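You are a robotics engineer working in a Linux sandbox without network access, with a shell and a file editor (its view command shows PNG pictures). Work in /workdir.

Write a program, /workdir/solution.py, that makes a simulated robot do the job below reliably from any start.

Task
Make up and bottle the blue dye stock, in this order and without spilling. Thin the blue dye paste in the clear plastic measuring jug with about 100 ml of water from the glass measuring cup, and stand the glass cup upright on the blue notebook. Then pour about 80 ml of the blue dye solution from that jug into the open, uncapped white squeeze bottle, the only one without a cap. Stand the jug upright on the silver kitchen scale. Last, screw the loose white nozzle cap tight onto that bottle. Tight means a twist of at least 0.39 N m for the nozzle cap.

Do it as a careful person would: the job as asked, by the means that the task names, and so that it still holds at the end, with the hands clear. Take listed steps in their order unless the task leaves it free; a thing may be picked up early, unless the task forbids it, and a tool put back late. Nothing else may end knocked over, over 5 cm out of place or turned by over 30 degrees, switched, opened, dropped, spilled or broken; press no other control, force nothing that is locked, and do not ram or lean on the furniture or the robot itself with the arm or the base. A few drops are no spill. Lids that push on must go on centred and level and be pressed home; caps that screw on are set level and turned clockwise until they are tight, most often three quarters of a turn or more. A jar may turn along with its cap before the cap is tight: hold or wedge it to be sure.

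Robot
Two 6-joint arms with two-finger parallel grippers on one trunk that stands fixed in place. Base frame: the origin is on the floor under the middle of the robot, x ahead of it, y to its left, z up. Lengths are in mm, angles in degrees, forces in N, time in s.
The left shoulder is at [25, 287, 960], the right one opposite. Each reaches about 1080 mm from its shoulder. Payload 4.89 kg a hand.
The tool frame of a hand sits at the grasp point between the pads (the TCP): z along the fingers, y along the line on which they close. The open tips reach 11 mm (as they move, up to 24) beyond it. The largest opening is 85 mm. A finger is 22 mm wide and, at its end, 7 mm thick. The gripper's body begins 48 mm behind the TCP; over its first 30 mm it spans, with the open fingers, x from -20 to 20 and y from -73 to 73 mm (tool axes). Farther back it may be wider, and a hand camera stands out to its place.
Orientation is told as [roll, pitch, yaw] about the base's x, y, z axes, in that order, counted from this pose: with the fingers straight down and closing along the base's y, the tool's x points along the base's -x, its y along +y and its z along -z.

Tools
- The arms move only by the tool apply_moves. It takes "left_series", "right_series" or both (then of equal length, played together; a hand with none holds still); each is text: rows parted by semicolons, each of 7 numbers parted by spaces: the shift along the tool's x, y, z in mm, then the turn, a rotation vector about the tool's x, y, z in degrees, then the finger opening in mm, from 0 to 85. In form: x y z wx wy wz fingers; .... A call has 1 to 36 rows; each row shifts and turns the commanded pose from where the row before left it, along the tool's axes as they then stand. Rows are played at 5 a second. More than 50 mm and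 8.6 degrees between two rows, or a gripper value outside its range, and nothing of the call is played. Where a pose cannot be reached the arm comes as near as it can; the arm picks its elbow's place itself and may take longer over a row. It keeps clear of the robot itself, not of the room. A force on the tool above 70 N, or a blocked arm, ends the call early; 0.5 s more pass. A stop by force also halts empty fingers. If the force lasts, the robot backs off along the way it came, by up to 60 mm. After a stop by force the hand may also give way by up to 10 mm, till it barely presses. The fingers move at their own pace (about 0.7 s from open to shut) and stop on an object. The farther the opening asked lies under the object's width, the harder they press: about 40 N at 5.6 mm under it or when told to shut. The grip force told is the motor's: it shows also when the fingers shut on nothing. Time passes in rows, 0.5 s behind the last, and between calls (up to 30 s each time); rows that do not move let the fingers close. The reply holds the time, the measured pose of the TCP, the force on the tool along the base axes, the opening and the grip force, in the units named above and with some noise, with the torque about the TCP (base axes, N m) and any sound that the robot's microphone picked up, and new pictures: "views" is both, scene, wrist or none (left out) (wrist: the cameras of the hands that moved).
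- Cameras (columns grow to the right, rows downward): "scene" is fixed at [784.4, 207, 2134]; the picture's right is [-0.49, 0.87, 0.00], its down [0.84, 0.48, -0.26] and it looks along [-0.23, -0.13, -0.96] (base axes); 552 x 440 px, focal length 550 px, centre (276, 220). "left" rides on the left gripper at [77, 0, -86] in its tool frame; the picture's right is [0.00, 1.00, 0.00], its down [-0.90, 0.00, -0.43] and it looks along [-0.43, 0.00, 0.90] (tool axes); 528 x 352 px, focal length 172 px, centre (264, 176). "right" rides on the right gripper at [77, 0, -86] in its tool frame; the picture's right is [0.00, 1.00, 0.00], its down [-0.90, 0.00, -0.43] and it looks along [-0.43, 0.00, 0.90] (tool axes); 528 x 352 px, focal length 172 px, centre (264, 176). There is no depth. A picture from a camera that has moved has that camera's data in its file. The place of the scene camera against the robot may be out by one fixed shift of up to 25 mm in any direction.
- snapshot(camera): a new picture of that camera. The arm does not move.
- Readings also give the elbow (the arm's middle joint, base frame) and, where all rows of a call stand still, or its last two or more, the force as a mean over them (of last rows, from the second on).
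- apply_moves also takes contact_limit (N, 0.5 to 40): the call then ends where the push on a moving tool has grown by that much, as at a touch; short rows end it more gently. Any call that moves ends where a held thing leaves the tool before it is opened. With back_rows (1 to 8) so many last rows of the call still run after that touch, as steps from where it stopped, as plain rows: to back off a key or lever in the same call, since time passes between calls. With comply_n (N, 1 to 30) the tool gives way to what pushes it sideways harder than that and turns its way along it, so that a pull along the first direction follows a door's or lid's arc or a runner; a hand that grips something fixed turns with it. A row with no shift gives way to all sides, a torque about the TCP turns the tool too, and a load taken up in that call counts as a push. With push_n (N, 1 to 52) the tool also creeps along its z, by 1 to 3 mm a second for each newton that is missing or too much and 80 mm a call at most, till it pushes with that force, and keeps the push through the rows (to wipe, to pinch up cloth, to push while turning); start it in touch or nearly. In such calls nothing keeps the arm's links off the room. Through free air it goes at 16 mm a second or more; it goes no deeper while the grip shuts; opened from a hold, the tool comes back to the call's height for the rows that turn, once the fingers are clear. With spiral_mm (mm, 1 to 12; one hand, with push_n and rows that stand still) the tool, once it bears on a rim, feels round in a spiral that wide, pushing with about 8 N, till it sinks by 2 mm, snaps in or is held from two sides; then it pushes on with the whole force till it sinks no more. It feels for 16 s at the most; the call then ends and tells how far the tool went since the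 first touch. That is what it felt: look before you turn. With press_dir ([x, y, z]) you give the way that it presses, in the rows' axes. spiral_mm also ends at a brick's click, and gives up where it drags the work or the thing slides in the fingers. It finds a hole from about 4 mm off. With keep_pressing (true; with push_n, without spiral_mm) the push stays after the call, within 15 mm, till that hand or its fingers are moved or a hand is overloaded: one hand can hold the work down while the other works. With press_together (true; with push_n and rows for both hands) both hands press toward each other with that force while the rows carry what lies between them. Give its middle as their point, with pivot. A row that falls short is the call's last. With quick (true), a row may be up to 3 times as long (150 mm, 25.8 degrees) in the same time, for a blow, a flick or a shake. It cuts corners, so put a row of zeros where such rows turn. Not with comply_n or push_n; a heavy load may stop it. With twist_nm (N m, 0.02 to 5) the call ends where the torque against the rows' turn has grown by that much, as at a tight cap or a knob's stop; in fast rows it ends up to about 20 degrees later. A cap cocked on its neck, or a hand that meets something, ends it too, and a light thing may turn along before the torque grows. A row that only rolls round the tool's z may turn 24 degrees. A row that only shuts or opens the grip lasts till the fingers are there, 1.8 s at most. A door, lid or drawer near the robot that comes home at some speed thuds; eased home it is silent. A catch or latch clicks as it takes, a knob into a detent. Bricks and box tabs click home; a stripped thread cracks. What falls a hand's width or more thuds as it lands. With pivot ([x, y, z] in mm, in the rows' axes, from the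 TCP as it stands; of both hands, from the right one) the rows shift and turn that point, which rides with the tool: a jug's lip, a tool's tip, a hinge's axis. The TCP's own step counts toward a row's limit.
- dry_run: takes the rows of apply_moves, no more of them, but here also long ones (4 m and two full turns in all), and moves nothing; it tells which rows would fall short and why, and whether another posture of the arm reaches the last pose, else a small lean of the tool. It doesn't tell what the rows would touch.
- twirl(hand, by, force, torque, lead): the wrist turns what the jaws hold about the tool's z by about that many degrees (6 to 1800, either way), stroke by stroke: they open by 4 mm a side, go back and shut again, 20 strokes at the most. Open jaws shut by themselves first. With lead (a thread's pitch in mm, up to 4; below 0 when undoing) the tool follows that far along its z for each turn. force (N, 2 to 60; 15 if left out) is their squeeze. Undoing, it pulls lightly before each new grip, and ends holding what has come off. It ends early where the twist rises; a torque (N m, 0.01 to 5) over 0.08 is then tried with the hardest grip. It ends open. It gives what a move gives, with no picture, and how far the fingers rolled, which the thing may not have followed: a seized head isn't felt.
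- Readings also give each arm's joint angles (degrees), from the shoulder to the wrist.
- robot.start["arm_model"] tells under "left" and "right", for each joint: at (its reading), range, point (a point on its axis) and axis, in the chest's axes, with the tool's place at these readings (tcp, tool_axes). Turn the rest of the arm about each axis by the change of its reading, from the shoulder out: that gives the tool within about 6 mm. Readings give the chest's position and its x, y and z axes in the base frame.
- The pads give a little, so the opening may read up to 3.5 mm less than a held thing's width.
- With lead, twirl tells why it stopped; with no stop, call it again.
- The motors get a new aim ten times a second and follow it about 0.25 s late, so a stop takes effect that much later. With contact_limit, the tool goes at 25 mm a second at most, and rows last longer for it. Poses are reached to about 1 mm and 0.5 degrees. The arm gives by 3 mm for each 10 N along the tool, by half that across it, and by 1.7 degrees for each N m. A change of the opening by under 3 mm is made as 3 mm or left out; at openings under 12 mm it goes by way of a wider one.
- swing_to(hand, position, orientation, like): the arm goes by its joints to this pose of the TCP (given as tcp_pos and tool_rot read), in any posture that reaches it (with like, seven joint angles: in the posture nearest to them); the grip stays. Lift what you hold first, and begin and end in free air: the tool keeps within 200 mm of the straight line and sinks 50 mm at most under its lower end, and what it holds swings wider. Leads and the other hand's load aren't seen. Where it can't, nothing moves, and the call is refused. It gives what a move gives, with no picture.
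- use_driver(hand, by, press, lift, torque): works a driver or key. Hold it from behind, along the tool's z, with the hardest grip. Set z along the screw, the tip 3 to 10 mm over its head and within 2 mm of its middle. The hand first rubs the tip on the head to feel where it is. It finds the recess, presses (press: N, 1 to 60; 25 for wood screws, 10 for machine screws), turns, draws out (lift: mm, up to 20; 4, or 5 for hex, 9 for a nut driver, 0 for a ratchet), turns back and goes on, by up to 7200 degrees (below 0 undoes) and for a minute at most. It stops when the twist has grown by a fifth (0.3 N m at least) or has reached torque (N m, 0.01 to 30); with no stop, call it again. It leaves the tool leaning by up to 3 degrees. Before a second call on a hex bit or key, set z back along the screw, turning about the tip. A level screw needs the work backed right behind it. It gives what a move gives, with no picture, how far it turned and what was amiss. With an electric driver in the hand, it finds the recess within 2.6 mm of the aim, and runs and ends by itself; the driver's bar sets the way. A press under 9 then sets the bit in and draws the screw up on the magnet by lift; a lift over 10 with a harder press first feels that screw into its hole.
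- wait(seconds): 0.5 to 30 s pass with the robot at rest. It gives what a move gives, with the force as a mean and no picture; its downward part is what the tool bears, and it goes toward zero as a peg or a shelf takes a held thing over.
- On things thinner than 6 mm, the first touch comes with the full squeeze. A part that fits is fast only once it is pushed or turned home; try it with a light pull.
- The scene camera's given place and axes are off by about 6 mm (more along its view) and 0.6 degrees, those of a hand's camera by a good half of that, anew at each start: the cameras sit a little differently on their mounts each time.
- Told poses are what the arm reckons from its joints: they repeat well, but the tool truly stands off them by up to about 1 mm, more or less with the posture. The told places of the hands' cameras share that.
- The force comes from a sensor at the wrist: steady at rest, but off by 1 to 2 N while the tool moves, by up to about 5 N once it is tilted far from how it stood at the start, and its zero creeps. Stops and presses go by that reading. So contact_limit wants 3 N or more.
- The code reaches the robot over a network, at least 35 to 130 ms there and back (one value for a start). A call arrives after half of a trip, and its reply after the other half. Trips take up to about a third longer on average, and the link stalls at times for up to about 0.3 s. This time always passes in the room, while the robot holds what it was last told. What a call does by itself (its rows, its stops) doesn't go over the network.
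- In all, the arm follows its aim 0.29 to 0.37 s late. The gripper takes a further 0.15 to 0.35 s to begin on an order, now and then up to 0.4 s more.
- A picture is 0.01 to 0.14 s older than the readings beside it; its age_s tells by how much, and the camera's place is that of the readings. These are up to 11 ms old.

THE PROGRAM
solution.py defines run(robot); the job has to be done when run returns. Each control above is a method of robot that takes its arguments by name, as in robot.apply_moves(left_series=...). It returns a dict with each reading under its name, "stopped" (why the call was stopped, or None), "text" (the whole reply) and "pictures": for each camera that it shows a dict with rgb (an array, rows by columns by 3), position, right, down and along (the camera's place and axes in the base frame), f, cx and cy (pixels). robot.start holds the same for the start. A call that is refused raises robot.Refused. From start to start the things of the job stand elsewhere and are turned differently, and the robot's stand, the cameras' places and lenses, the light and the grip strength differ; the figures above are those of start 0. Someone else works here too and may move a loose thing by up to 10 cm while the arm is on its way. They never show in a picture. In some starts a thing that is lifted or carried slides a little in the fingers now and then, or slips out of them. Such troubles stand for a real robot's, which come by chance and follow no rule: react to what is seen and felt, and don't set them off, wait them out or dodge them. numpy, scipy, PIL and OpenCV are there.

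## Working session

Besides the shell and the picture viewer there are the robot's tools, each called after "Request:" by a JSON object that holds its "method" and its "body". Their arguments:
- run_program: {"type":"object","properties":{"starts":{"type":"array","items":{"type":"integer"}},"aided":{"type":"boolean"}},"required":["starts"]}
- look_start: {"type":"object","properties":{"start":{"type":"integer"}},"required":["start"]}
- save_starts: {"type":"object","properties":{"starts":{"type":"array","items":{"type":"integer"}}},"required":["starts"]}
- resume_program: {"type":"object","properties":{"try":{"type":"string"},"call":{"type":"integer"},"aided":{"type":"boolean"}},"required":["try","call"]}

Start 0 reads:
clock: 0.0
left_tcp_pos: [325.1, 211.8, 1347.5]
left_tool_rot: [0.0, -0.1, 0.0]
left_wrist_force: [0.0, 0.0, 0.0]
left_wrist_torque: [0.0, 0.0, 0.0]
left_grip_width: 85.2
left_finger_force: 0.0
left_joint angles: [14.7, -15.8, 0.0, 71.5, 55.9, 90.0, 14.7]
left_elbow: [-52.9, 443.1, 1369.2]
right_tcp_pos: [375.0, -99.2, 1319.9]
right_tool_rot: [0.0, 0.0, 0.0]
right_wrist_force: [0.0, 0.0, 0.0]
right_wrist_torque: [0.0, 0.0, 0.0]
right_grip_width: 85.2
right_finger_force: 0.1
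right_joint angles: [28.2, -2.8, 0.0, 65.9, 63.1, 90.0, 28.2]
right_elbow: [39.0, -423.0, 1384.8]
chest position: [0.0, 0.0, 960.1]
chest axes: [[1.0, -0.0002, 0.0], [0.0002, 1.0, 0.0], [0.0, 0.0, 1.0]]
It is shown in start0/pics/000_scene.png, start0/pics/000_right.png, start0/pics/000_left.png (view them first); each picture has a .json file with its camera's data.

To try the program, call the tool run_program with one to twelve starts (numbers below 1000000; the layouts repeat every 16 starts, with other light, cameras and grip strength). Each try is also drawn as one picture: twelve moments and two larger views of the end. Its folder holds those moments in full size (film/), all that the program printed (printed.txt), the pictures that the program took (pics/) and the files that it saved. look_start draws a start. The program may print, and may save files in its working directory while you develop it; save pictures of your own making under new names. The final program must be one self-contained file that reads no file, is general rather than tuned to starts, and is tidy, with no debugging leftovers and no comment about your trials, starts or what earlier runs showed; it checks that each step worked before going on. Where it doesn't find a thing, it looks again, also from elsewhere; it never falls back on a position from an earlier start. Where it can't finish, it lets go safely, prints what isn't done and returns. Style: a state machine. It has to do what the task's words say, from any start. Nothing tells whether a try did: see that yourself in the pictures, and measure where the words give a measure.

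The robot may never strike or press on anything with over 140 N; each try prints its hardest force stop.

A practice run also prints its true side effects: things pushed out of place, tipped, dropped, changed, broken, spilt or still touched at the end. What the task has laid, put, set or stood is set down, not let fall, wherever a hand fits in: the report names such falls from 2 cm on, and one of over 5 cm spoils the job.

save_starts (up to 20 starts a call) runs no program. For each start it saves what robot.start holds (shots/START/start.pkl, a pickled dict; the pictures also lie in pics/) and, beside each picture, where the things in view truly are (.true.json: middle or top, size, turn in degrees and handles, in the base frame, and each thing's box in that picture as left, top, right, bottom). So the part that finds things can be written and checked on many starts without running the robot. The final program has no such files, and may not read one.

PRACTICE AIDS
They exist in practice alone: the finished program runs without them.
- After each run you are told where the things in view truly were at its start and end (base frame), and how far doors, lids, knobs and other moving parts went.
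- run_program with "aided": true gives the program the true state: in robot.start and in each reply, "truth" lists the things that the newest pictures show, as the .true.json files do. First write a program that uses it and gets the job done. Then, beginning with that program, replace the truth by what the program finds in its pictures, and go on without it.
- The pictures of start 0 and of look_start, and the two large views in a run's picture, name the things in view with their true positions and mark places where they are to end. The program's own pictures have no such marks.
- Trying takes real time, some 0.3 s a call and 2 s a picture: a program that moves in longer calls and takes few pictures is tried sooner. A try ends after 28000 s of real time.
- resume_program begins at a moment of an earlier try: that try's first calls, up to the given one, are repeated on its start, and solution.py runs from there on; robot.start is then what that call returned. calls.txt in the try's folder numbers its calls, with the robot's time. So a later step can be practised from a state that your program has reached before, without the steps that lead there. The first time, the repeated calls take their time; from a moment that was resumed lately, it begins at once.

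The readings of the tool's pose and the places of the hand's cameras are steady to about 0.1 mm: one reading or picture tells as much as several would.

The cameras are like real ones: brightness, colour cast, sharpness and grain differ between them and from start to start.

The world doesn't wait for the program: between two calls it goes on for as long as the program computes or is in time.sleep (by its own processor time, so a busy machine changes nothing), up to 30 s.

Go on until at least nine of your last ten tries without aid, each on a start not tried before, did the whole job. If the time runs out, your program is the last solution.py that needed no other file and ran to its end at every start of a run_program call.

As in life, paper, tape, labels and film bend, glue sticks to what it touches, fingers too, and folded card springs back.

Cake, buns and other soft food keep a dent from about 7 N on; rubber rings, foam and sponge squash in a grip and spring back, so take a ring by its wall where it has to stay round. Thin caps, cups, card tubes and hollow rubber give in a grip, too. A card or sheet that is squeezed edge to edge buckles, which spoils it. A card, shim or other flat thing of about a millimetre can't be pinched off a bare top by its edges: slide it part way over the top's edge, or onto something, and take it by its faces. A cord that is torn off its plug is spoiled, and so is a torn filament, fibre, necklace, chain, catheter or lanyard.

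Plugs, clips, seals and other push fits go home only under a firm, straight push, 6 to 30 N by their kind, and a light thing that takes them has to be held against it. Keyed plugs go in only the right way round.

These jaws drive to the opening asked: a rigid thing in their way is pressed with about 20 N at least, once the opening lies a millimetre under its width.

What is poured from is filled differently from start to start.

```bash
cd /workdir; ls -laR . | head -50; cat start0/pics/*.json; nproc; free -g; python3 -V; python3 -c "import numpy, scipy, cv2, PIL; print(numpy.__version__, scipy.__version__, cv2.__version__, PIL.__version__)"; pip list 2>/dev/null
```

```text
.:
total 16
drwxr-xr-x  4 agent agent 4096 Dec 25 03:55 .
drwxr-xr-x 22 root  root  4096 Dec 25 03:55 ..
drwxr-xr-x  2 agent agent 4096 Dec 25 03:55 pics
drwxr-xr-x  3 agent agent 4096 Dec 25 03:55 start0

./pics:
total 8
drwxr-xr-x 2 agent agent 4096 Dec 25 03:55 .
drwxr-xr-x 4 agent agent 4096 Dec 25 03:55 ..

./start0:
total 12
drwxr-xr-x 3 agent agent 4096 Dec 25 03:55 .
drwxr-xr-x 4 agent agent 4096 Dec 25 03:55 ..
drwxr-xr-x 2 agent agent 4096 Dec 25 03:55 pics

./start0/pics:
total 984
drwxr-xr-x 2 agent agent   4096 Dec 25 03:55 .
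drwxr-xr-x 3 agent agent   4096 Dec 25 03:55 ..
-rw-r--r-- 1 agent agent    193 Jan  1  1970 000_left.json
-rw-r--r-- 1 agent agent 282623 Jan  1  1970 000_left.png
-rw-r--r-- 1 agent agent    189 Jan  1  1970 000_right.json
-rw-r--r-- 1 agent agent 284213 Jan  1  1970 000_right.png
-rw-r--r-- 1 agent agent    194 Jan  1  1970 000_scene.json
-rw-r--r-- 1 agent agent 417051 Jan  1  1970 000_scene.png
{"position": [247.8, 211.7, 1435.7], "right": [0.0001, 1.0, 0.0007], "down": [0.9023, -0.0004, 0.4312], "along": [0.4312, 0.0005, -0.9023], "f": 172.2, "cx": 264.0, "cy": 176.0, "age_s": 0.047}{"position": [297.9, -99.3, 1405.4], "right": [-0.0, 1.0, 0.0012], "down": [0.9027, -0.0004, 0.4302], "along": [0.4302, 0.001, -0.9027], "f": 172.2, "cx": 264.0, "cy": 176.0, "age_s": 0.02}{"position": [784.4, 207.0, 2134.0], "right": [-0.495, 0.8689, 0.0], "down": [0.838, 0.4774, -0.2643], "along": [-0.2297, -0.1308, -0.9644], "f": 549.5, "cx": 276.0, "cy": 220.0, "age_s": 0.096}2
               total        used        free      shared  buff/cache   available
Mem:               3           0           3           0           0           3
Swap:              0           0           0
Python 3.13.15
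2.3.5 1.16.1 4.12.0 12.3.0
```

View /workdir/start0/pics/000_scene.png

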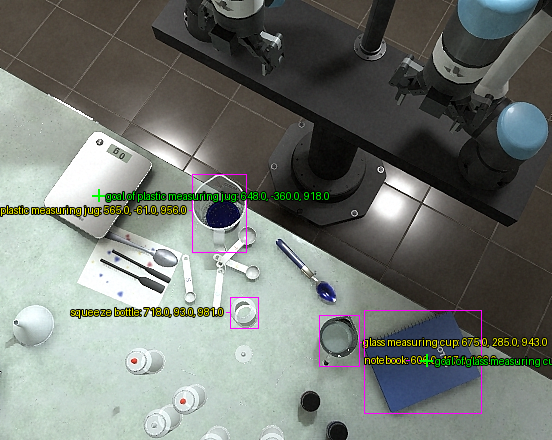

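View /workdir/start0/pics/000_right.png

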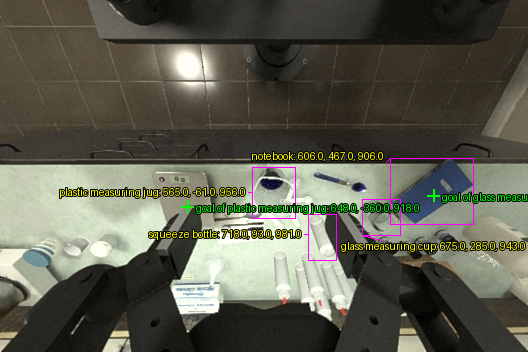

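View /workdir/start0/pics/000_left.png

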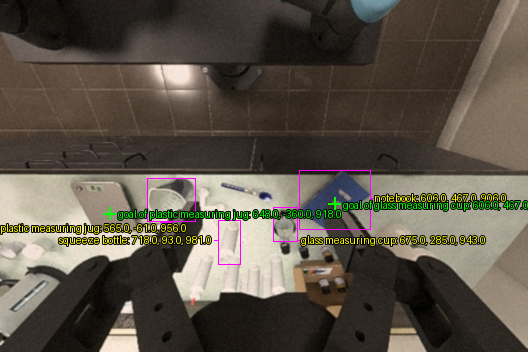

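Request:
{"method": "save_starts", "body": {"starts": [0,1,2,3,4,5,6,7,8,9,10,11,12,13,14,15]}}

```text
shots/0: start.pkl, pics/000_scene.true.json, pics/000_right.true.json, pics/000_left.true.json
shots/1: start.pkl, pics/000_scene.true.json, pics/000_right.true.json, pics/000_left.true.json
shots/2: start.pkl, pics/000_scene.true.json, pics/000_right.true.json, pics/000_left.true.json
shots/3: start.pkl, pics/000_scene.true.json, pics/000_right.true.json, pics/000_left.true.json
shots/4: start.pkl, pics/000_scene.true.json, pics/000_right.true.json, pics/000_left.true.json
shots/5: start.pkl, pics/000_scene.true.json, pics/000_right.true.json, pics/000_left.true.json
shots/6: start.pkl, pics/000_scene.true.json, pics/000_right.true.json, pics/000_left.true.json
shots/7: start.pkl, pics/000_scene.true.json, pics/000_right.true.json, pics/000_left.true.json
shots/8: start.pkl, pics/000_scene.true.json, pics/000_right.true.json, pics/000_left.true.json
shots/9: start.pkl, pics/000_scene.true.json, pics/000_right.true.json, pics/000_left.true.json
shots/10: start.pkl, pics/000_scene.true.json, pics/000_right.true.json, pics/000_left.true.json
shots/11: start.pkl, pics/000_scene.true.json, pics/000_right.true.json, pics/000_left.true.json
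shots/12: start.pkl, pics/000_scene.true.json, pics/000_right.true.json, pics/000_left.true.json
shots/13: start.pkl, pics/000_scene.true.json, pics/000_right.true.json, pics/000_left.true.json
shots/14: start.pkl, pics/000_scene.true.json, pics/000_right.true.json, pics/000_left.true.json
shots/15: start.pkl, pics/000_scene.true.json, pics/000_right.true.json, pics/000_left.true.json
```

```bash
cd /workdir; ls -R shots/0; cat shots/0/pics/*.true.json; python3 -c "
import pickle
d=pickle.load(open('shots/0/start.pkl','rb'))
for k,v in d.items():
    if k=='pictures':
        for c,p in v.items(): print(c,{a:(b if a!='rgb' else b.shape) for a,b in p.items()})
    else: print(k,repr(v))
"
```

```text
shots/0:
pics
start.pkl

shots/0/pics:
000_left.json
000_left.png
000_left.true.json
000_right.json
000_right.png
000_right.true.json
000_scene.json
000_scene.png
000_scene.true.json
{"time_s": 0.0, "things": [{"name": "glass measuring cup", "centre": [675.0, 285.0, 943.0], "size": [106.0, 79.0, 86.0], "yaw": -177.0, "tilt": 0, "foot_top_z": [900.0, 986.0], "box": [273, 207, 297, 241]}, {"name": "plastic measuring jug", "centre": [565.0, -61.0, 956.0], "size": [146.0, 111.0, 112.0], "yaw": -149.0, "tilt": 0, "foot_top_z": [900.0, 1012.0], "box": [147, 178, 195, 221]}, {"name": "notebook", "centre": [606.0, 467.0, 906.0], "size": [155.0, 210.0, 13.0], "yaw": 51.0, "tilt": 0, "foot_top_z": [900.0, 913.0], "box": [299, 170, 370, 229]}, {"name": "squeeze bottle", "centre": [718.0, 93.0, 981.0], "size": [51.0, 51.0, 162.0], "yaw": -86.0, "tilt": 0, "foot_top_z": [900.0, 1061.0], "box": [218, 220, 240, 264]}, {"name": "kitchen scale pan", "top": [648.0, -360.0, 918.0], "size": [146.0, 140.0], "yaw": -90.0}]}{"time_s": 0.0, "things": [{"name": "glass measuring cup", "centre": [675.0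, 285.0, 943.0], "size": [106.0, 79.0, 86.0], "yaw": -177.0, "tilt": 0, "foot_top_z": [900.0, 986.0], "box": [362, 199, 400, 235]}, {"name": "plastic measuring jug", "centre": [565.0, -61.0, 956.0], "size": [146.0, 111.0, 112.0], "yaw": -149.0, "tilt": 0, "foot_top_z": [900.0, 1012.0], "box": [252, 167, 295, 218]}, {"name": "notebook", "centre": [606.0, 467.0, 906.0], "size": [155.0, 210.0, 13.0], "yaw": 51.0, "tilt": 0, "foot_top_z": [900.0, 913.0], "box": [390, 158, 473, 224]}, {"name": "squeeze bottle", "centre": [718.0, 93.0, 981.0], "size": [51.0, 51.0, 162.0], "yaw": -86.0, "tilt": 0, "foot_top_z": [900.0, 1061.0], "box": [308, 214, 336, 260]}, {"name": "kitchen scale pan", "top": [648.0, -360.0, 918.0], "size": [146.0, 140.0], "yaw": -90.0}]}{"time_s": 0.0, "things": [{"name": "glass measuring cup", "centre": [675.0, 285.0, 943.0], "size": [106.0, 79.0, 86.0], "yaw": -177.0, "tilt": 0, "foot_top_z": [900.0, 986.0], "box": [319, 315, 359, 366]}, {"name": "plastic measuring jug", "centre": [565.0, -61.0, 956.0], "size": [146.0, 111.0, 112.0], "yaw": -149.0, "tilt": 0, "foot_top_z": [900.0, 1012.0], "box": [192, 174, 246, 252]}, {"name": "notebook", "centre": [606.0, 467.0, 906.0], "size": [155.0, 210.0, 13.0], "yaw": 51.0, "tilt": 0, "foot_top_z": [900.0, 913.0], "box": [364, 310, 481, 413]}, {"name": "squeeze bottle", "centre": [718.0, 93.0, 981.0], "size": [51.0, 51.0, 162.0], "yaw": -86.0, "tilt": 0, "foot_top_z": [900.0, 1061.0], "box": [230, 297, 258, 328]}, {"name": "kitchen scale pan", "top": [648.0, -360.0, 918.0], "size": [146.0, 140.0], "yaw": -90.0}]}stopped None
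text 'clock: 0.0\nleft_tcp_pos: [325.1, 211.8, 1347.5]\nleft_tool_rot: [0.0, -0.1, 0.0]\nleft_wrist_force: [0.0, 0.0, 0.0]\nleft_wrist_torque: [0.0, 0.0, 0.0]\nleft_grip_width: 85.2\nleft_finger_force: 0.0\nleft_joint angles: [14.7, -15.8, 0.0, 71.5, 55.9, 90.0, 14.7]\nleft_elbow: [-52.9, 443.1, 1369.2]\nright_tcp_pos: [375.0, -99.2, 1319.9]\nright_tool_rot: [0.0, 0.0, 0.0]\nright_wrist_force: [0.0, 0.0, 0.0]\nright_wrist_torque: [0.0, 0.0, 0.0]\nright_grip_width: 85.2\nright_finger_force: 0.1\nright_joint angles: [28.2, -2.8, 0.0, 65.9, 63.1, 90.0, 28.2]\nright_elbow: [39.0, -423.0, 1384.8]\nchest position: [0.0, 0.0, 960.1]\nchest axes: [[1.0, -0.0002, 0.0], [0.0002, 1.0, 0.0], [0.0, 0.0, 1.0]]'
clock 0.0
left_tcp_pos [325.1, 211.8, 1347.5]
left_tool_rot [0.0, -0.1, 0.0]
left_wrist_force [0.0, 0.0, 0.0]
left_wrist_torque [0.0, 0.0, 0.0]
left_grip_width 85.2
left_finger_force 0.0
left_joint angles [14.7, -15.8, 0.0, 71.5, 55.9, 90.0, 14.7]
left_elbow [-52.9, 443.1, 1369.2]
right_tcp_pos [375.0, -99.2, 1319.9]
right_tool_rot [0.0, 0.0, 0.0]
right_wrist_force [0.0, 0.0, 0.0]
right_wrist_torque [0.0, 0.0, 0.0]
right_grip_width 85.2
right_finger_force 0.1
right_joint angles [28.2, -2.8, 0.0, 65.9, 63.1, 90.0, 28.2]
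right_elbow [39.0, -423.0, 1384.8]
chest position [0.0, 0.0, 960.1]
chest axes [[1.0, -0.0002, 0.0], [0.0002, 1.0, 0.0], [0.0, 0.0, 1.0]]
scene {'position': array([ 784.4,  207. , 2134. ]), 'right': array([-0.495 ,  0.8689,  0.    ]), 'down': array([ 0.838 ,  0.4774, -0.2643]), 'along': array([-0.2297, -0.1308, -0.9644]), 'f': 549.5, 'cx': 276.0, 'cy': 220.0, 'age_s': 0.096, 'rgb': (440, 552, 3)}
right {'position': array([ 297.9,  -99.3, 1405.4]), 'right': array([-0.    ,  1.    ,  0.0012]), 'down': array([ 9.027e-01, -4.000e-04,  4.302e-01]), 'along': array([ 0.4302,  0.001 , -0.9027]), 'f': 172.2, 'cx': 264.0, 'cy': 176.0, 'age_s': 0.02, 'rgb': (352, 528, 3)}
left {'position': array([ 247.8,  211.7, 1435.7]), 'right': array([1.e-04, 1.e+00, 7.e-04]), 'down': array([ 9.023e-01, -4.000e-04,  4.312e-01]), 'along': array([ 4.312e-01,  5.000e-04, -9.023e-01]), 'f': 172.2, 'cx': 264.0, 'cy': 176.0, 'age_s': 0.047, 'rgb': (352, 528, 3)}
arm_model {'left': {'at': [14.73, -15.75, 0.0, 71.54, 55.87, 90.02, 14.7], 'range': [[-170.0, 170.0], [-95.0, 112.0], [0.0, 0.0], [2.0, 164.0], [-66.0, 273.0], [-170.0, 170.0], [-175.0, 175.0]], 'point': [[60.0, 420.0, 0.0], [24.9, 286.5, 0.0], [24.9, 286.5, 0.0], [-53.4, 442.6, 409.0], [260.2, 360.1, 629.5], [227.9, 237.3, 629.5], [324.7, 211.9, 529.6]], 'axis': [[0.0, 0.0, -1.0], [0.2542, 0.9671, 0.0], [0.0, 0.0, 0.0], [0.2542, 0.9671, 0.0], [-0.2542, -0.9671, 0.0], [0.9671, -0.2542, 0.0014], [-0.0015, 0.0, 1.0]], 'slides': [False, False, False, False, False, False, False], 'tcp': [324.9, 211.9, 387.6], 'tool_axes': [[-1.0, 0.0004, -0.0015], [0.0004, 1.0, 0.0], [0.0015, 0.0, -1.0]]}, 'right': {'at': [28.19, -2.76, 0.0, 65.85, 63.13, 89.99, 28.2], 'range': [[-170.0, 170.0], [-95.0, 112.0], [0.0, 0.0], [2.0, 164.0], [-66.0, 273.0], [-170.0, 170.0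], [-175.0, 175.0]], 'point': [[60.0, -420.0, 0.0], [-5.2, -298.4, 0.0], [-5.2, -298.4, 0.0], [38.7, -423.5, 424.5], [346.8, -258.3, 601.9], [286.8, -146.4, 601.9], [375.0, -99.1, 501.9]], 'axis': [[0.0, 0.0, 1.0], [-0.4724, 0.8814, 0.0], [0.0, 0.0, 0.0], [-0.4724, 0.8814, 0.0], [0.4724, -0.8814, 0.0], [-0.8814, -0.4724, -0.0006], [0.0004, 0.0005, -1.0]], 'slides': [False, False, False, False, False, False, False], 'tcp': [375.0, -99.0, 359.9], 'tool_axes': [[-1.0, 0.0001, -0.0004], [0.0001, 1.0, 0.0005], [0.0004, 0.0005, -1.0]]}}
```

```bash
cd /workdir; mkdir -p dev; cat > dev/show.py <<'E'
import pickle, json, numpy as np, cv2
for s in range(16):
    d=pickle.load(open(f'shots/{s}/start.pkl','rb'))
    p=d['pictures']['scene']
    print(s, p['position'], p['along'], p['right'], p['f'], p['rgb'].shape, d['pictures']['left']['f'], d['left_tcp_pos'], d['right_tcp_pos'], d['chest position'])
    th={}
    for c in ['scene','left','right']:
        for t in json.load(open(f'shots/{s}/pics/000_{c}.true.json'))['things']:
            th.setdefault(t['name'],t)
    for n,t in th.items(): print('    ',n,t.get('centre',t.get('top')),t['size'],t['yaw'],t.get('foot_top_z'))
for k in range(4):
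    ims=[cv2.resize(pickle.load(open(f'shots/{s}/start.pkl','rb'))['pictures']['scene']['rgb'][:,:,::-1],(828,660),interpolation=cv2.INTER_CUBIC) for s in range(4*k,4*k+4)]
    cv2.imwrite(f'dev/m{k}.png',np.vstack([np.hstack(ims[:2]),np.hstack(ims[2:])]))
E
python3 dev/show.py
```

```text
0 [ 784.4  207.  2134. ] [-0.2297 -0.1308 -0.9644] [-0.495   0.8689  0.    ] 549.5 (440, 552, 3) 172.2 [325.1, 211.8, 1347.5] [375.0, -99.2, 1319.9] [0.0, 0.0, 960.1]
     glass measuring cup [675.0, 285.0, 943.0] [106.0, 79.0, 86.0] -177.0 [900.0, 986.0]
     plastic measuring jug [565.0, -61.0, 956.0] [146.0, 111.0, 112.0] -149.0 [900.0, 1012.0]
     notebook [606.0, 467.0, 906.0] [155.0, 210.0, 13.0] 51.0 [900.0, 913.0]
     squeeze bottle [718.0, 93.0, 981.0] [51.0, 51.0, 162.0] -86.0 [900.0, 1061.0]
     kitchen scale pan [648.0, -360.0, 918.0] [146.0, 140.0] -90.0 None
1 [ 947.6  201.2 2083.4] [-0.3679 -0.1447 -0.9185] [-0.366   0.9306  0.    ] 513.3 (440, 552, 3) 172.2 [359.6, 146.3, 1272.5] [376.3, -91.8, 1331.6] [0.1, 0.1, 960.0]
     glass measuring cup [695.0, 223.0, 943.0] [106.0, 79.0, 86.0] 52.0 [900.0, 986.0]
     plastic measuring jug [565.0, -111.0, 956.0] [146.0, 111.0, 112.0] -149.0 [900.0, 1012.0]
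     notebook [624.0, 473.0, 906.0] [155.0, 210.0, 13.0] 87.0 [900.0, 913.0]
     squeeze bottle [707.0, 78.0, 981.0] [51.0, 51.0, 162.0] -23.0 [900.0, 1061.0]
     kitchen scale pan [648.0, -410.0, 918.0] [146.0, 140.0] -90.0 None
     blue-handled spoon [562.0, 105.0, 906.0] [190.0, 36.0, 11.0] 73.0 [900.0, 911.0]
2 [ 736.4  254.1 2104.7] [-0.1733 -0.1807 -0.9682] [-0.7218  0.6921  0.    ] 548.5 (440, 552, 3) 172.2 [350.8, 166.3, 1322.9] [365.3, -133.2, 1271.7] [-0.1, 0.1, 960.1]
     glass measuring cup [661.0, 261.0, 943.0] [106.0, 79.0, 86.0] 89.0 [900.0, 986.0]
     plastic measuring jug [565.0, -111.0, 956.0] [146.0, 111.0, 112.0] -149.0 [900.0, 1012.0]
     notebook [630.0, 430.0, 906.0] [155.0, 210.0, 13.0] -90.0 [900.0, 913.0]
     squeeze bottle [740.0, 165.0, 981.0] [51.0, 51.0, 162.0] -88.0 [900.0, 1061.0]
     kitchen scale pan [648.0, -410.0, 918.0] [146.0, 140.0] -90.0 None
     ringed tablespoon measure [598.0, -56.0, 905.0] [118.0, 41.0, 16.0] 166.0 [890.0, 920.0]
3 [ 570.2  123.7 2153.3] [ 0.0821 -0.0786 -0.9935] [-0.6911 -0.7227  0.    ] 479.3 (440, 552, 3) 172.2 [356.4, 152.6, 1272.2] [375.9, -97.7, 1273.0] [-0.0, 0.1, 959.9]
     glass measuring cup [781.0, 150.0, 943.0] [106.0, 79.0, 86.0] 99.0 [900.0, 986.0]
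     plastic measuring jug [665.0, -161.0, 956.0] [146.0, 111.0, 112.0] -149.0 [900.0, 1012.0]
     notebook [696.0, 361.0, 906.0] [155.0, 210.0, 13.0] 1.0 [900.0, 913.0]
     squeeze bottle [668.0, 205.0, 981.0] [51.0, 51.0, 162.0] -137.0 [900.0, 1061.0]
     kitchen scale pan [748.0, -460.0, 918.0] [146.0, 140.0] -90.0 None
4 [ 860.6  204.  2100.7] [-0.2699 -0.172  -0.9474] [-0.5375  0.8433  0.    ] 511.7 (440, 552, 3) 172.2 [352.4, 162.4, 1329.7] [357.1, -150.9, 1319.4] [-0.2, 0.1, 960.0]
     glass measuring cup [698.0, 277.0, 943.0] [106.0, 79.0, 86.0] 104.0 [900.0, 986.0]
     plastic measuring jug [615.0, -111.0, 956.0] [146.0, 111.0, 112.0] -149.0 [900.0, 1012.0]
     notebook [680.0, 430.0, 906.0] [155.0, 210.0, 13.0] -90.0 [900.0, 913.0]
     squeeze bottle [749.0, 115.0, 981.0] [51.0, 51.0, 162.0] -25.0 [900.0, 1061.0]
     kitchen scale pan [698.0, -410.0, 918.0] [146.0, 140.0] -90.0 None
5 [ 772.8   48.4 2150.1] [-0.2147  0.014  -0.9766] [0.0651 0.9979 0.    ] 509.9 (440, 552, 3) 172.2 [401.7, 252.7, 1272.6] [369.0, -120.1, 1335.6] [-0.1, 0.2, 959.9]
     glass measuring cup [646.0, 287.0, 943.0] [106.0, 79.0, 86.0] 27.0 [900.0, 986.0]
     plastic measuring jug [565.0, -111.0, 956.0] [146.0, 111.0, 112.0] -149.0 [900.0, 1012.0]
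     notebook [643.0, 477.0, 906.0] [155.0, 210.0, 13.0] -88.0 [900.0, 913.0]
     squeeze bottle [727.0, 131.0, 981.0] [51.0, 51.0, 162.0] 72.0 [900.0, 1061.0]
     kitchen scale pan [648.0, -410.0, 918.0] [146.0, 140.0] -90.0 None
     blue-handled spoon [562.0, 105.0, 906.0] [190.0, 36.0, 11.0] 73.0 [900.0, 911.0]
6 [ 827.9  107.4 2135.6] [-0.2053 -0.079  -0.9755] [-0.3593  0.9332  0.    ] 557.0 (440, 552, 3) 172.2 [328.5, 207.1, 1328.1] [374.2, -100.6, 1272.6] [-0.0, 0.1, 960.0]
     glass measuring cup [781.0, 231.0, 943.0] [106.0, 79.0, 86.0] -11.0 [900.0, 986.0]
     plastic measuring jug [665.0, -61.0, 956.0] [146.0, 111.0, 112.0] -149.0 [900.0, 1012.0]
     notebook [726.0, 422.0, 906.0] [155.0, 210.0, 13.0] 60.0 [900.0, 913.0]
     squeeze bottle [790.0, 142.0, 981.0] [51.0, 51.0, 162.0] 85.0 [900.0, 1061.0]
     kitchen scale pan [748.0, -360.0, 918.0] [146.0, 140.0] -90.0 None
7 [ 662.9  191.2 2119. ] [-0.0572 -0.1276 -0.9902] [-0.9125  0.409   0.    ] 504.4 (440, 552, 3) 172.2 [423.1, 215.1, 1272.5] [432.0, -195.6, 1272.1] [-0.0, -0.0, 959.9]
     glass measuring cup [741.0, 159.0, 943.0] [106.0, 79.0, 86.0] -112.0 [900.0, 986.0]
     plastic measuring jug [615.0, -161.0, 956.0] [146.0, 111.0, 112.0] -149.0 [900.0, 1012.0]
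     notebook [680.0, 380.0, 906.0] [155.0, 210.0, 13.0] -90.0 [900.0, 913.0]
     squeeze bottle [721.0, 25.0, 981.0] [51.0, 51.0, 162.0] 7.0 [900.0, 1061.0]
     kitchen scale pan [698.0, -460.0, 918.0] [146.0, 140.0] -90.0 None
     ringed tablespoon measure [648.0, -106.0, 905.0] [118.0, 41.0, 16.0] 166.0 [890.0, 920.0]
     blue-handled spoon [612.0, 55.0, 906.0] [190.0, 36.0, 11.0] 73.0 [900.0, 911.0]
8 [ 660.3  134.3 2180.2] [-0.0878 -0.0716 -0.9936] [-0.6321  0.7749  0.    ] 533.3 (440, 552, 3) 172.2 [356.6, 151.7, 1272.0] [365.2, -132.1, 1323.6] [0.1, 0.1, 959.8]
     glass measuring cup [746.0, 281.0, 943.0] [106.0, 79.0, 86.0] 159.0 [900.0, 986.0]
     plastic measuring jug [615.0, -111.0, 956.0] [146.0, 111.0, 112.0] -149.0 [900.0, 1012.0]
     notebook [633.0, 467.0, 906.0] [155.0, 210.0, 13.0] -175.0 [900.0, 913.0]
     squeeze bottle [755.0, 26.0, 981.0] [51.0, 51.0, 162.0] -165.0 [900.0, 1061.0]
     kitchen scale pan [698.0, -410.0, 918.0] [146.0, 140.0] -90.0 None
     blue-handled spoon [612.0, 105.0, 906.0] [190.0, 36.0, 11.0] 73.0 [900.0, 911.0]
9 [ 843.   -50.8 2152.3] [-0.2257  0.1098 -0.968 ] [0.4375 0.8992 0.    ] 492.0 (440, 552, 3) 172.2 [331.6, 201.5, 1328.8] [359.5, -145.7, 1337.0] [0.0, -0.1, 960.1]
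     glass measuring cup [744.0, 262.0, 943.0] [106.0, 79.0, 86.0] -50.0 [900.0, 986.0]
     plastic measuring jug [615.0, -111.0, 956.0] [146.0, 111.0, 112.0] -149.0 [900.0, 1012.0]
     notebook [621.0, 465.0, 906.0] [155.0, 210.0, 13.0] 173.0 [900.0, 913.0]
     squeeze bottle [742.0, 96.0, 981.0] [51.0, 51.0, 162.0] -158.0 [900.0, 1061.0]
     kitchen scale pan [698.0, -410.0, 918.0] [146.0, 140.0] -90.0 None
10 [ 704.7   96.4 2200.2] [-0.1324  0.06   -0.9894] [0.4129 0.9108 0.    ] 537.4 (440, 552, 3) 172.2 [410.5, 238.5, 1272.1] [369.5, -118.6, 1321.5] [-0.0, -0.1, 959.9]
     glass measuring cup [654.0, 324.0, 943.0] [106.0, 79.0, 86.0] -18.0 [900.0, 986.0]
     plastic measuring jug [565.0, -61.0, 956.0] [146.0, 111.0, 112.0] -149.0 [900.0, 1012.0]
     notebook [588.0, 584.0, 906.0] [155.0, 210.0, 13.0] -177.0 [900.0, 913.0]
     squeeze bottle [720.0, 86.0, 981.0] [51.0, 51.0, 162.0] -109.0 [900.0, 1061.0]
     kitchen scale pan [648.0, -360.0, 918.0] [146.0, 140.0] -90.0 None
     blue-handled spoon [562.0, 155.0, 906.0] [190.0, 36.0, 11.0] 73.0 [900.0, 911.0]
11 [ 791.2  -22.3 2174.3] [-0.1541  0.0985 -0.9831] [0.5384 0.8427 0.    ] 474.2 (440, 552, 3) 172.2 [332.5, 199.2, 1320.4] [366.2, -129.1, 1272.5] [-0.1, -0.2, 960.1]
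     glass measuring cup [735.0, 181.0, 943.0] [106.0, 79.0, 86.0] -71.0 [900.0, 986.0]
     plastic measuring jug [615.0, -111.0, 956.0] [146.0, 111.0, 112.0] -149.0 [900.0, 1012.0]
     notebook [637.0, 492.0, 906.0] [155.0, 210.0, 13.0] 179.0 [900.0, 913.0]
     squeeze bottle [762.0, 67.0, 981.0] [51.0, 51.0, 162.0] -15.0 [900.0, 1061.0]
     kitchen scale pan [698.0, -410.0, 918.0] [146.0, 140.0] -90.0 None
12 [ 716.8  -56.1 2128.7] [-0.0989  0.1292 -0.9867] [0.794  0.6079 0.    ] 420.0 (440, 552, 3) 172.2 [353.1, 161.6, 1294.3] [358.9, -147.4, 1271.7] [-0.1, -0.0, 960.0]
     glass measuring cup [680.0, 304.0, 943.0] [106.0, 79.0, 86.0] 172.0 [900.0, 986.0]
     plastic measuring jug [565.0, -61.0, 956.0] [146.0, 111.0, 112.0] -149.0 [900.0, 1012.0]
     notebook [630.0, 480.0, 906.0] [155.0, 210.0, 13.0] -90.0 [900.0, 913.0]
     squeeze bottle [799.0, 54.0, 981.0] [51.0, 51.0, 162.0] 24.0 [900.0, 1061.0]
     kitchen scale pan [648.0, -360.0, 918.0] [146.0, 140.0] -90.0 None
     blue-handled spoon [562.0, 155.0, 906.0] [190.0, 36.0, 11.0] 73.0 [900.0, 911.0]
     ringed tablespoon measure [598.0, -6.0, 905.0] [118.0, 41.0, 16.0] 166.0 [890.0, 920.0]
13 [ 889.8   67.9 2143.6] [-0.3029 -0.0287 -0.9526] [-0.0943  0.9955  0.    ] 514.5 (440, 552, 3) 172.2 [337.3, 193.1, 1317.0] [366.7, -127.3, 1297.5] [0.1, 0.2, 959.9]
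     glass measuring cup [746.0, 287.0, 943.0] [106.0, 79.0, 86.0] -2.0 [900.0, 986.0]
     plastic measuring jug [615.0, -111.0, 956.0] [146.0, 111.0, 112.0] -149.0 [900.0, 1012.0]
     notebook [703.0, 460.0, 906.0] [155.0, 210.0, 13.0] -168.0 [900.0, 913.0]
     squeeze bottle [769.0, 96.0, 981.0] [51.0, 51.0, 162.0] -114.0 [900.0, 1061.0]
     kitchen scale pan [698.0, -410.0, 918.0] [146.0, 140.0] -90.0 None
14 [ 776.8    7.8 2157.2] [-0.2183  0.0538 -0.9744] [0.2393 0.9709 0.    ] 549.9 (440, 552, 3) 172.2 [340.2, 186.8, 1308.4] [360.5, -143.4, 1272.6] [-0.2, -0.0, 960.0]
     glass measuring cup [650.0, 283.0, 943.0] [106.0, 79.0, 86.0] 22.0 [900.0, 986.0]
     plastic measuring jug [565.0, -111.0, 956.0] [146.0, 111.0, 112.0] -149.0 [900.0, 1012.0]
     notebook [606.0, 464.0, 906.0] [155.0, 210.0, 13.0] -68.0 [900.0, 913.0]
     squeeze bottle [728.0, 50.0, 981.0] [51.0, 51.0, 162.0] 77.0 [900.0, 1061.0]
     kitchen scale pan [648.0, -410.0, 918.0] [146.0, 140.0] -90.0 None
     ringed tablespoon measure [598.0, -56.0, 905.0] [118.0, 41.0, 16.0] 166.0 [890.0, 920.0]
15 [ 674.3   12.3 2153.8] [-0.0616  0.0301 -0.9976] [0.4387 0.8986 0.    ] 547.2 (440, 552, 3) 172.2 [357.7, 151.0, 1272.6] [343.4, -181.6, 1308.5] [0.0, -0.1, 960.0]
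     glass measuring cup [726.0, 159.0, 943.0] [106.0, 79.0, 86.0] 96.0 [900.0, 986.0]
     plastic measuring jug [615.0, -111.0, 956.0] [146.0, 111.0, 112.0] -149.0 [900.0, 1012.0]
     notebook [680.0, 430.0, 906.0] [155.0, 210.0, 13.0] -90.0 [900.0, 913.0]
     squeeze bottle [759.0, 16.0, 981.0] [51.0, 51.0, 162.0] -13.0 [900.0, 1061.0]
     kitchen scale pan [698.0, -410.0, 918.0] [146.0, 140.0] -90.0 None
     blue-handled spoon [612.0, 105.0, 906.0] [190.0, 36.0, 11.0] 73.0 [900.0, 911.0]
```

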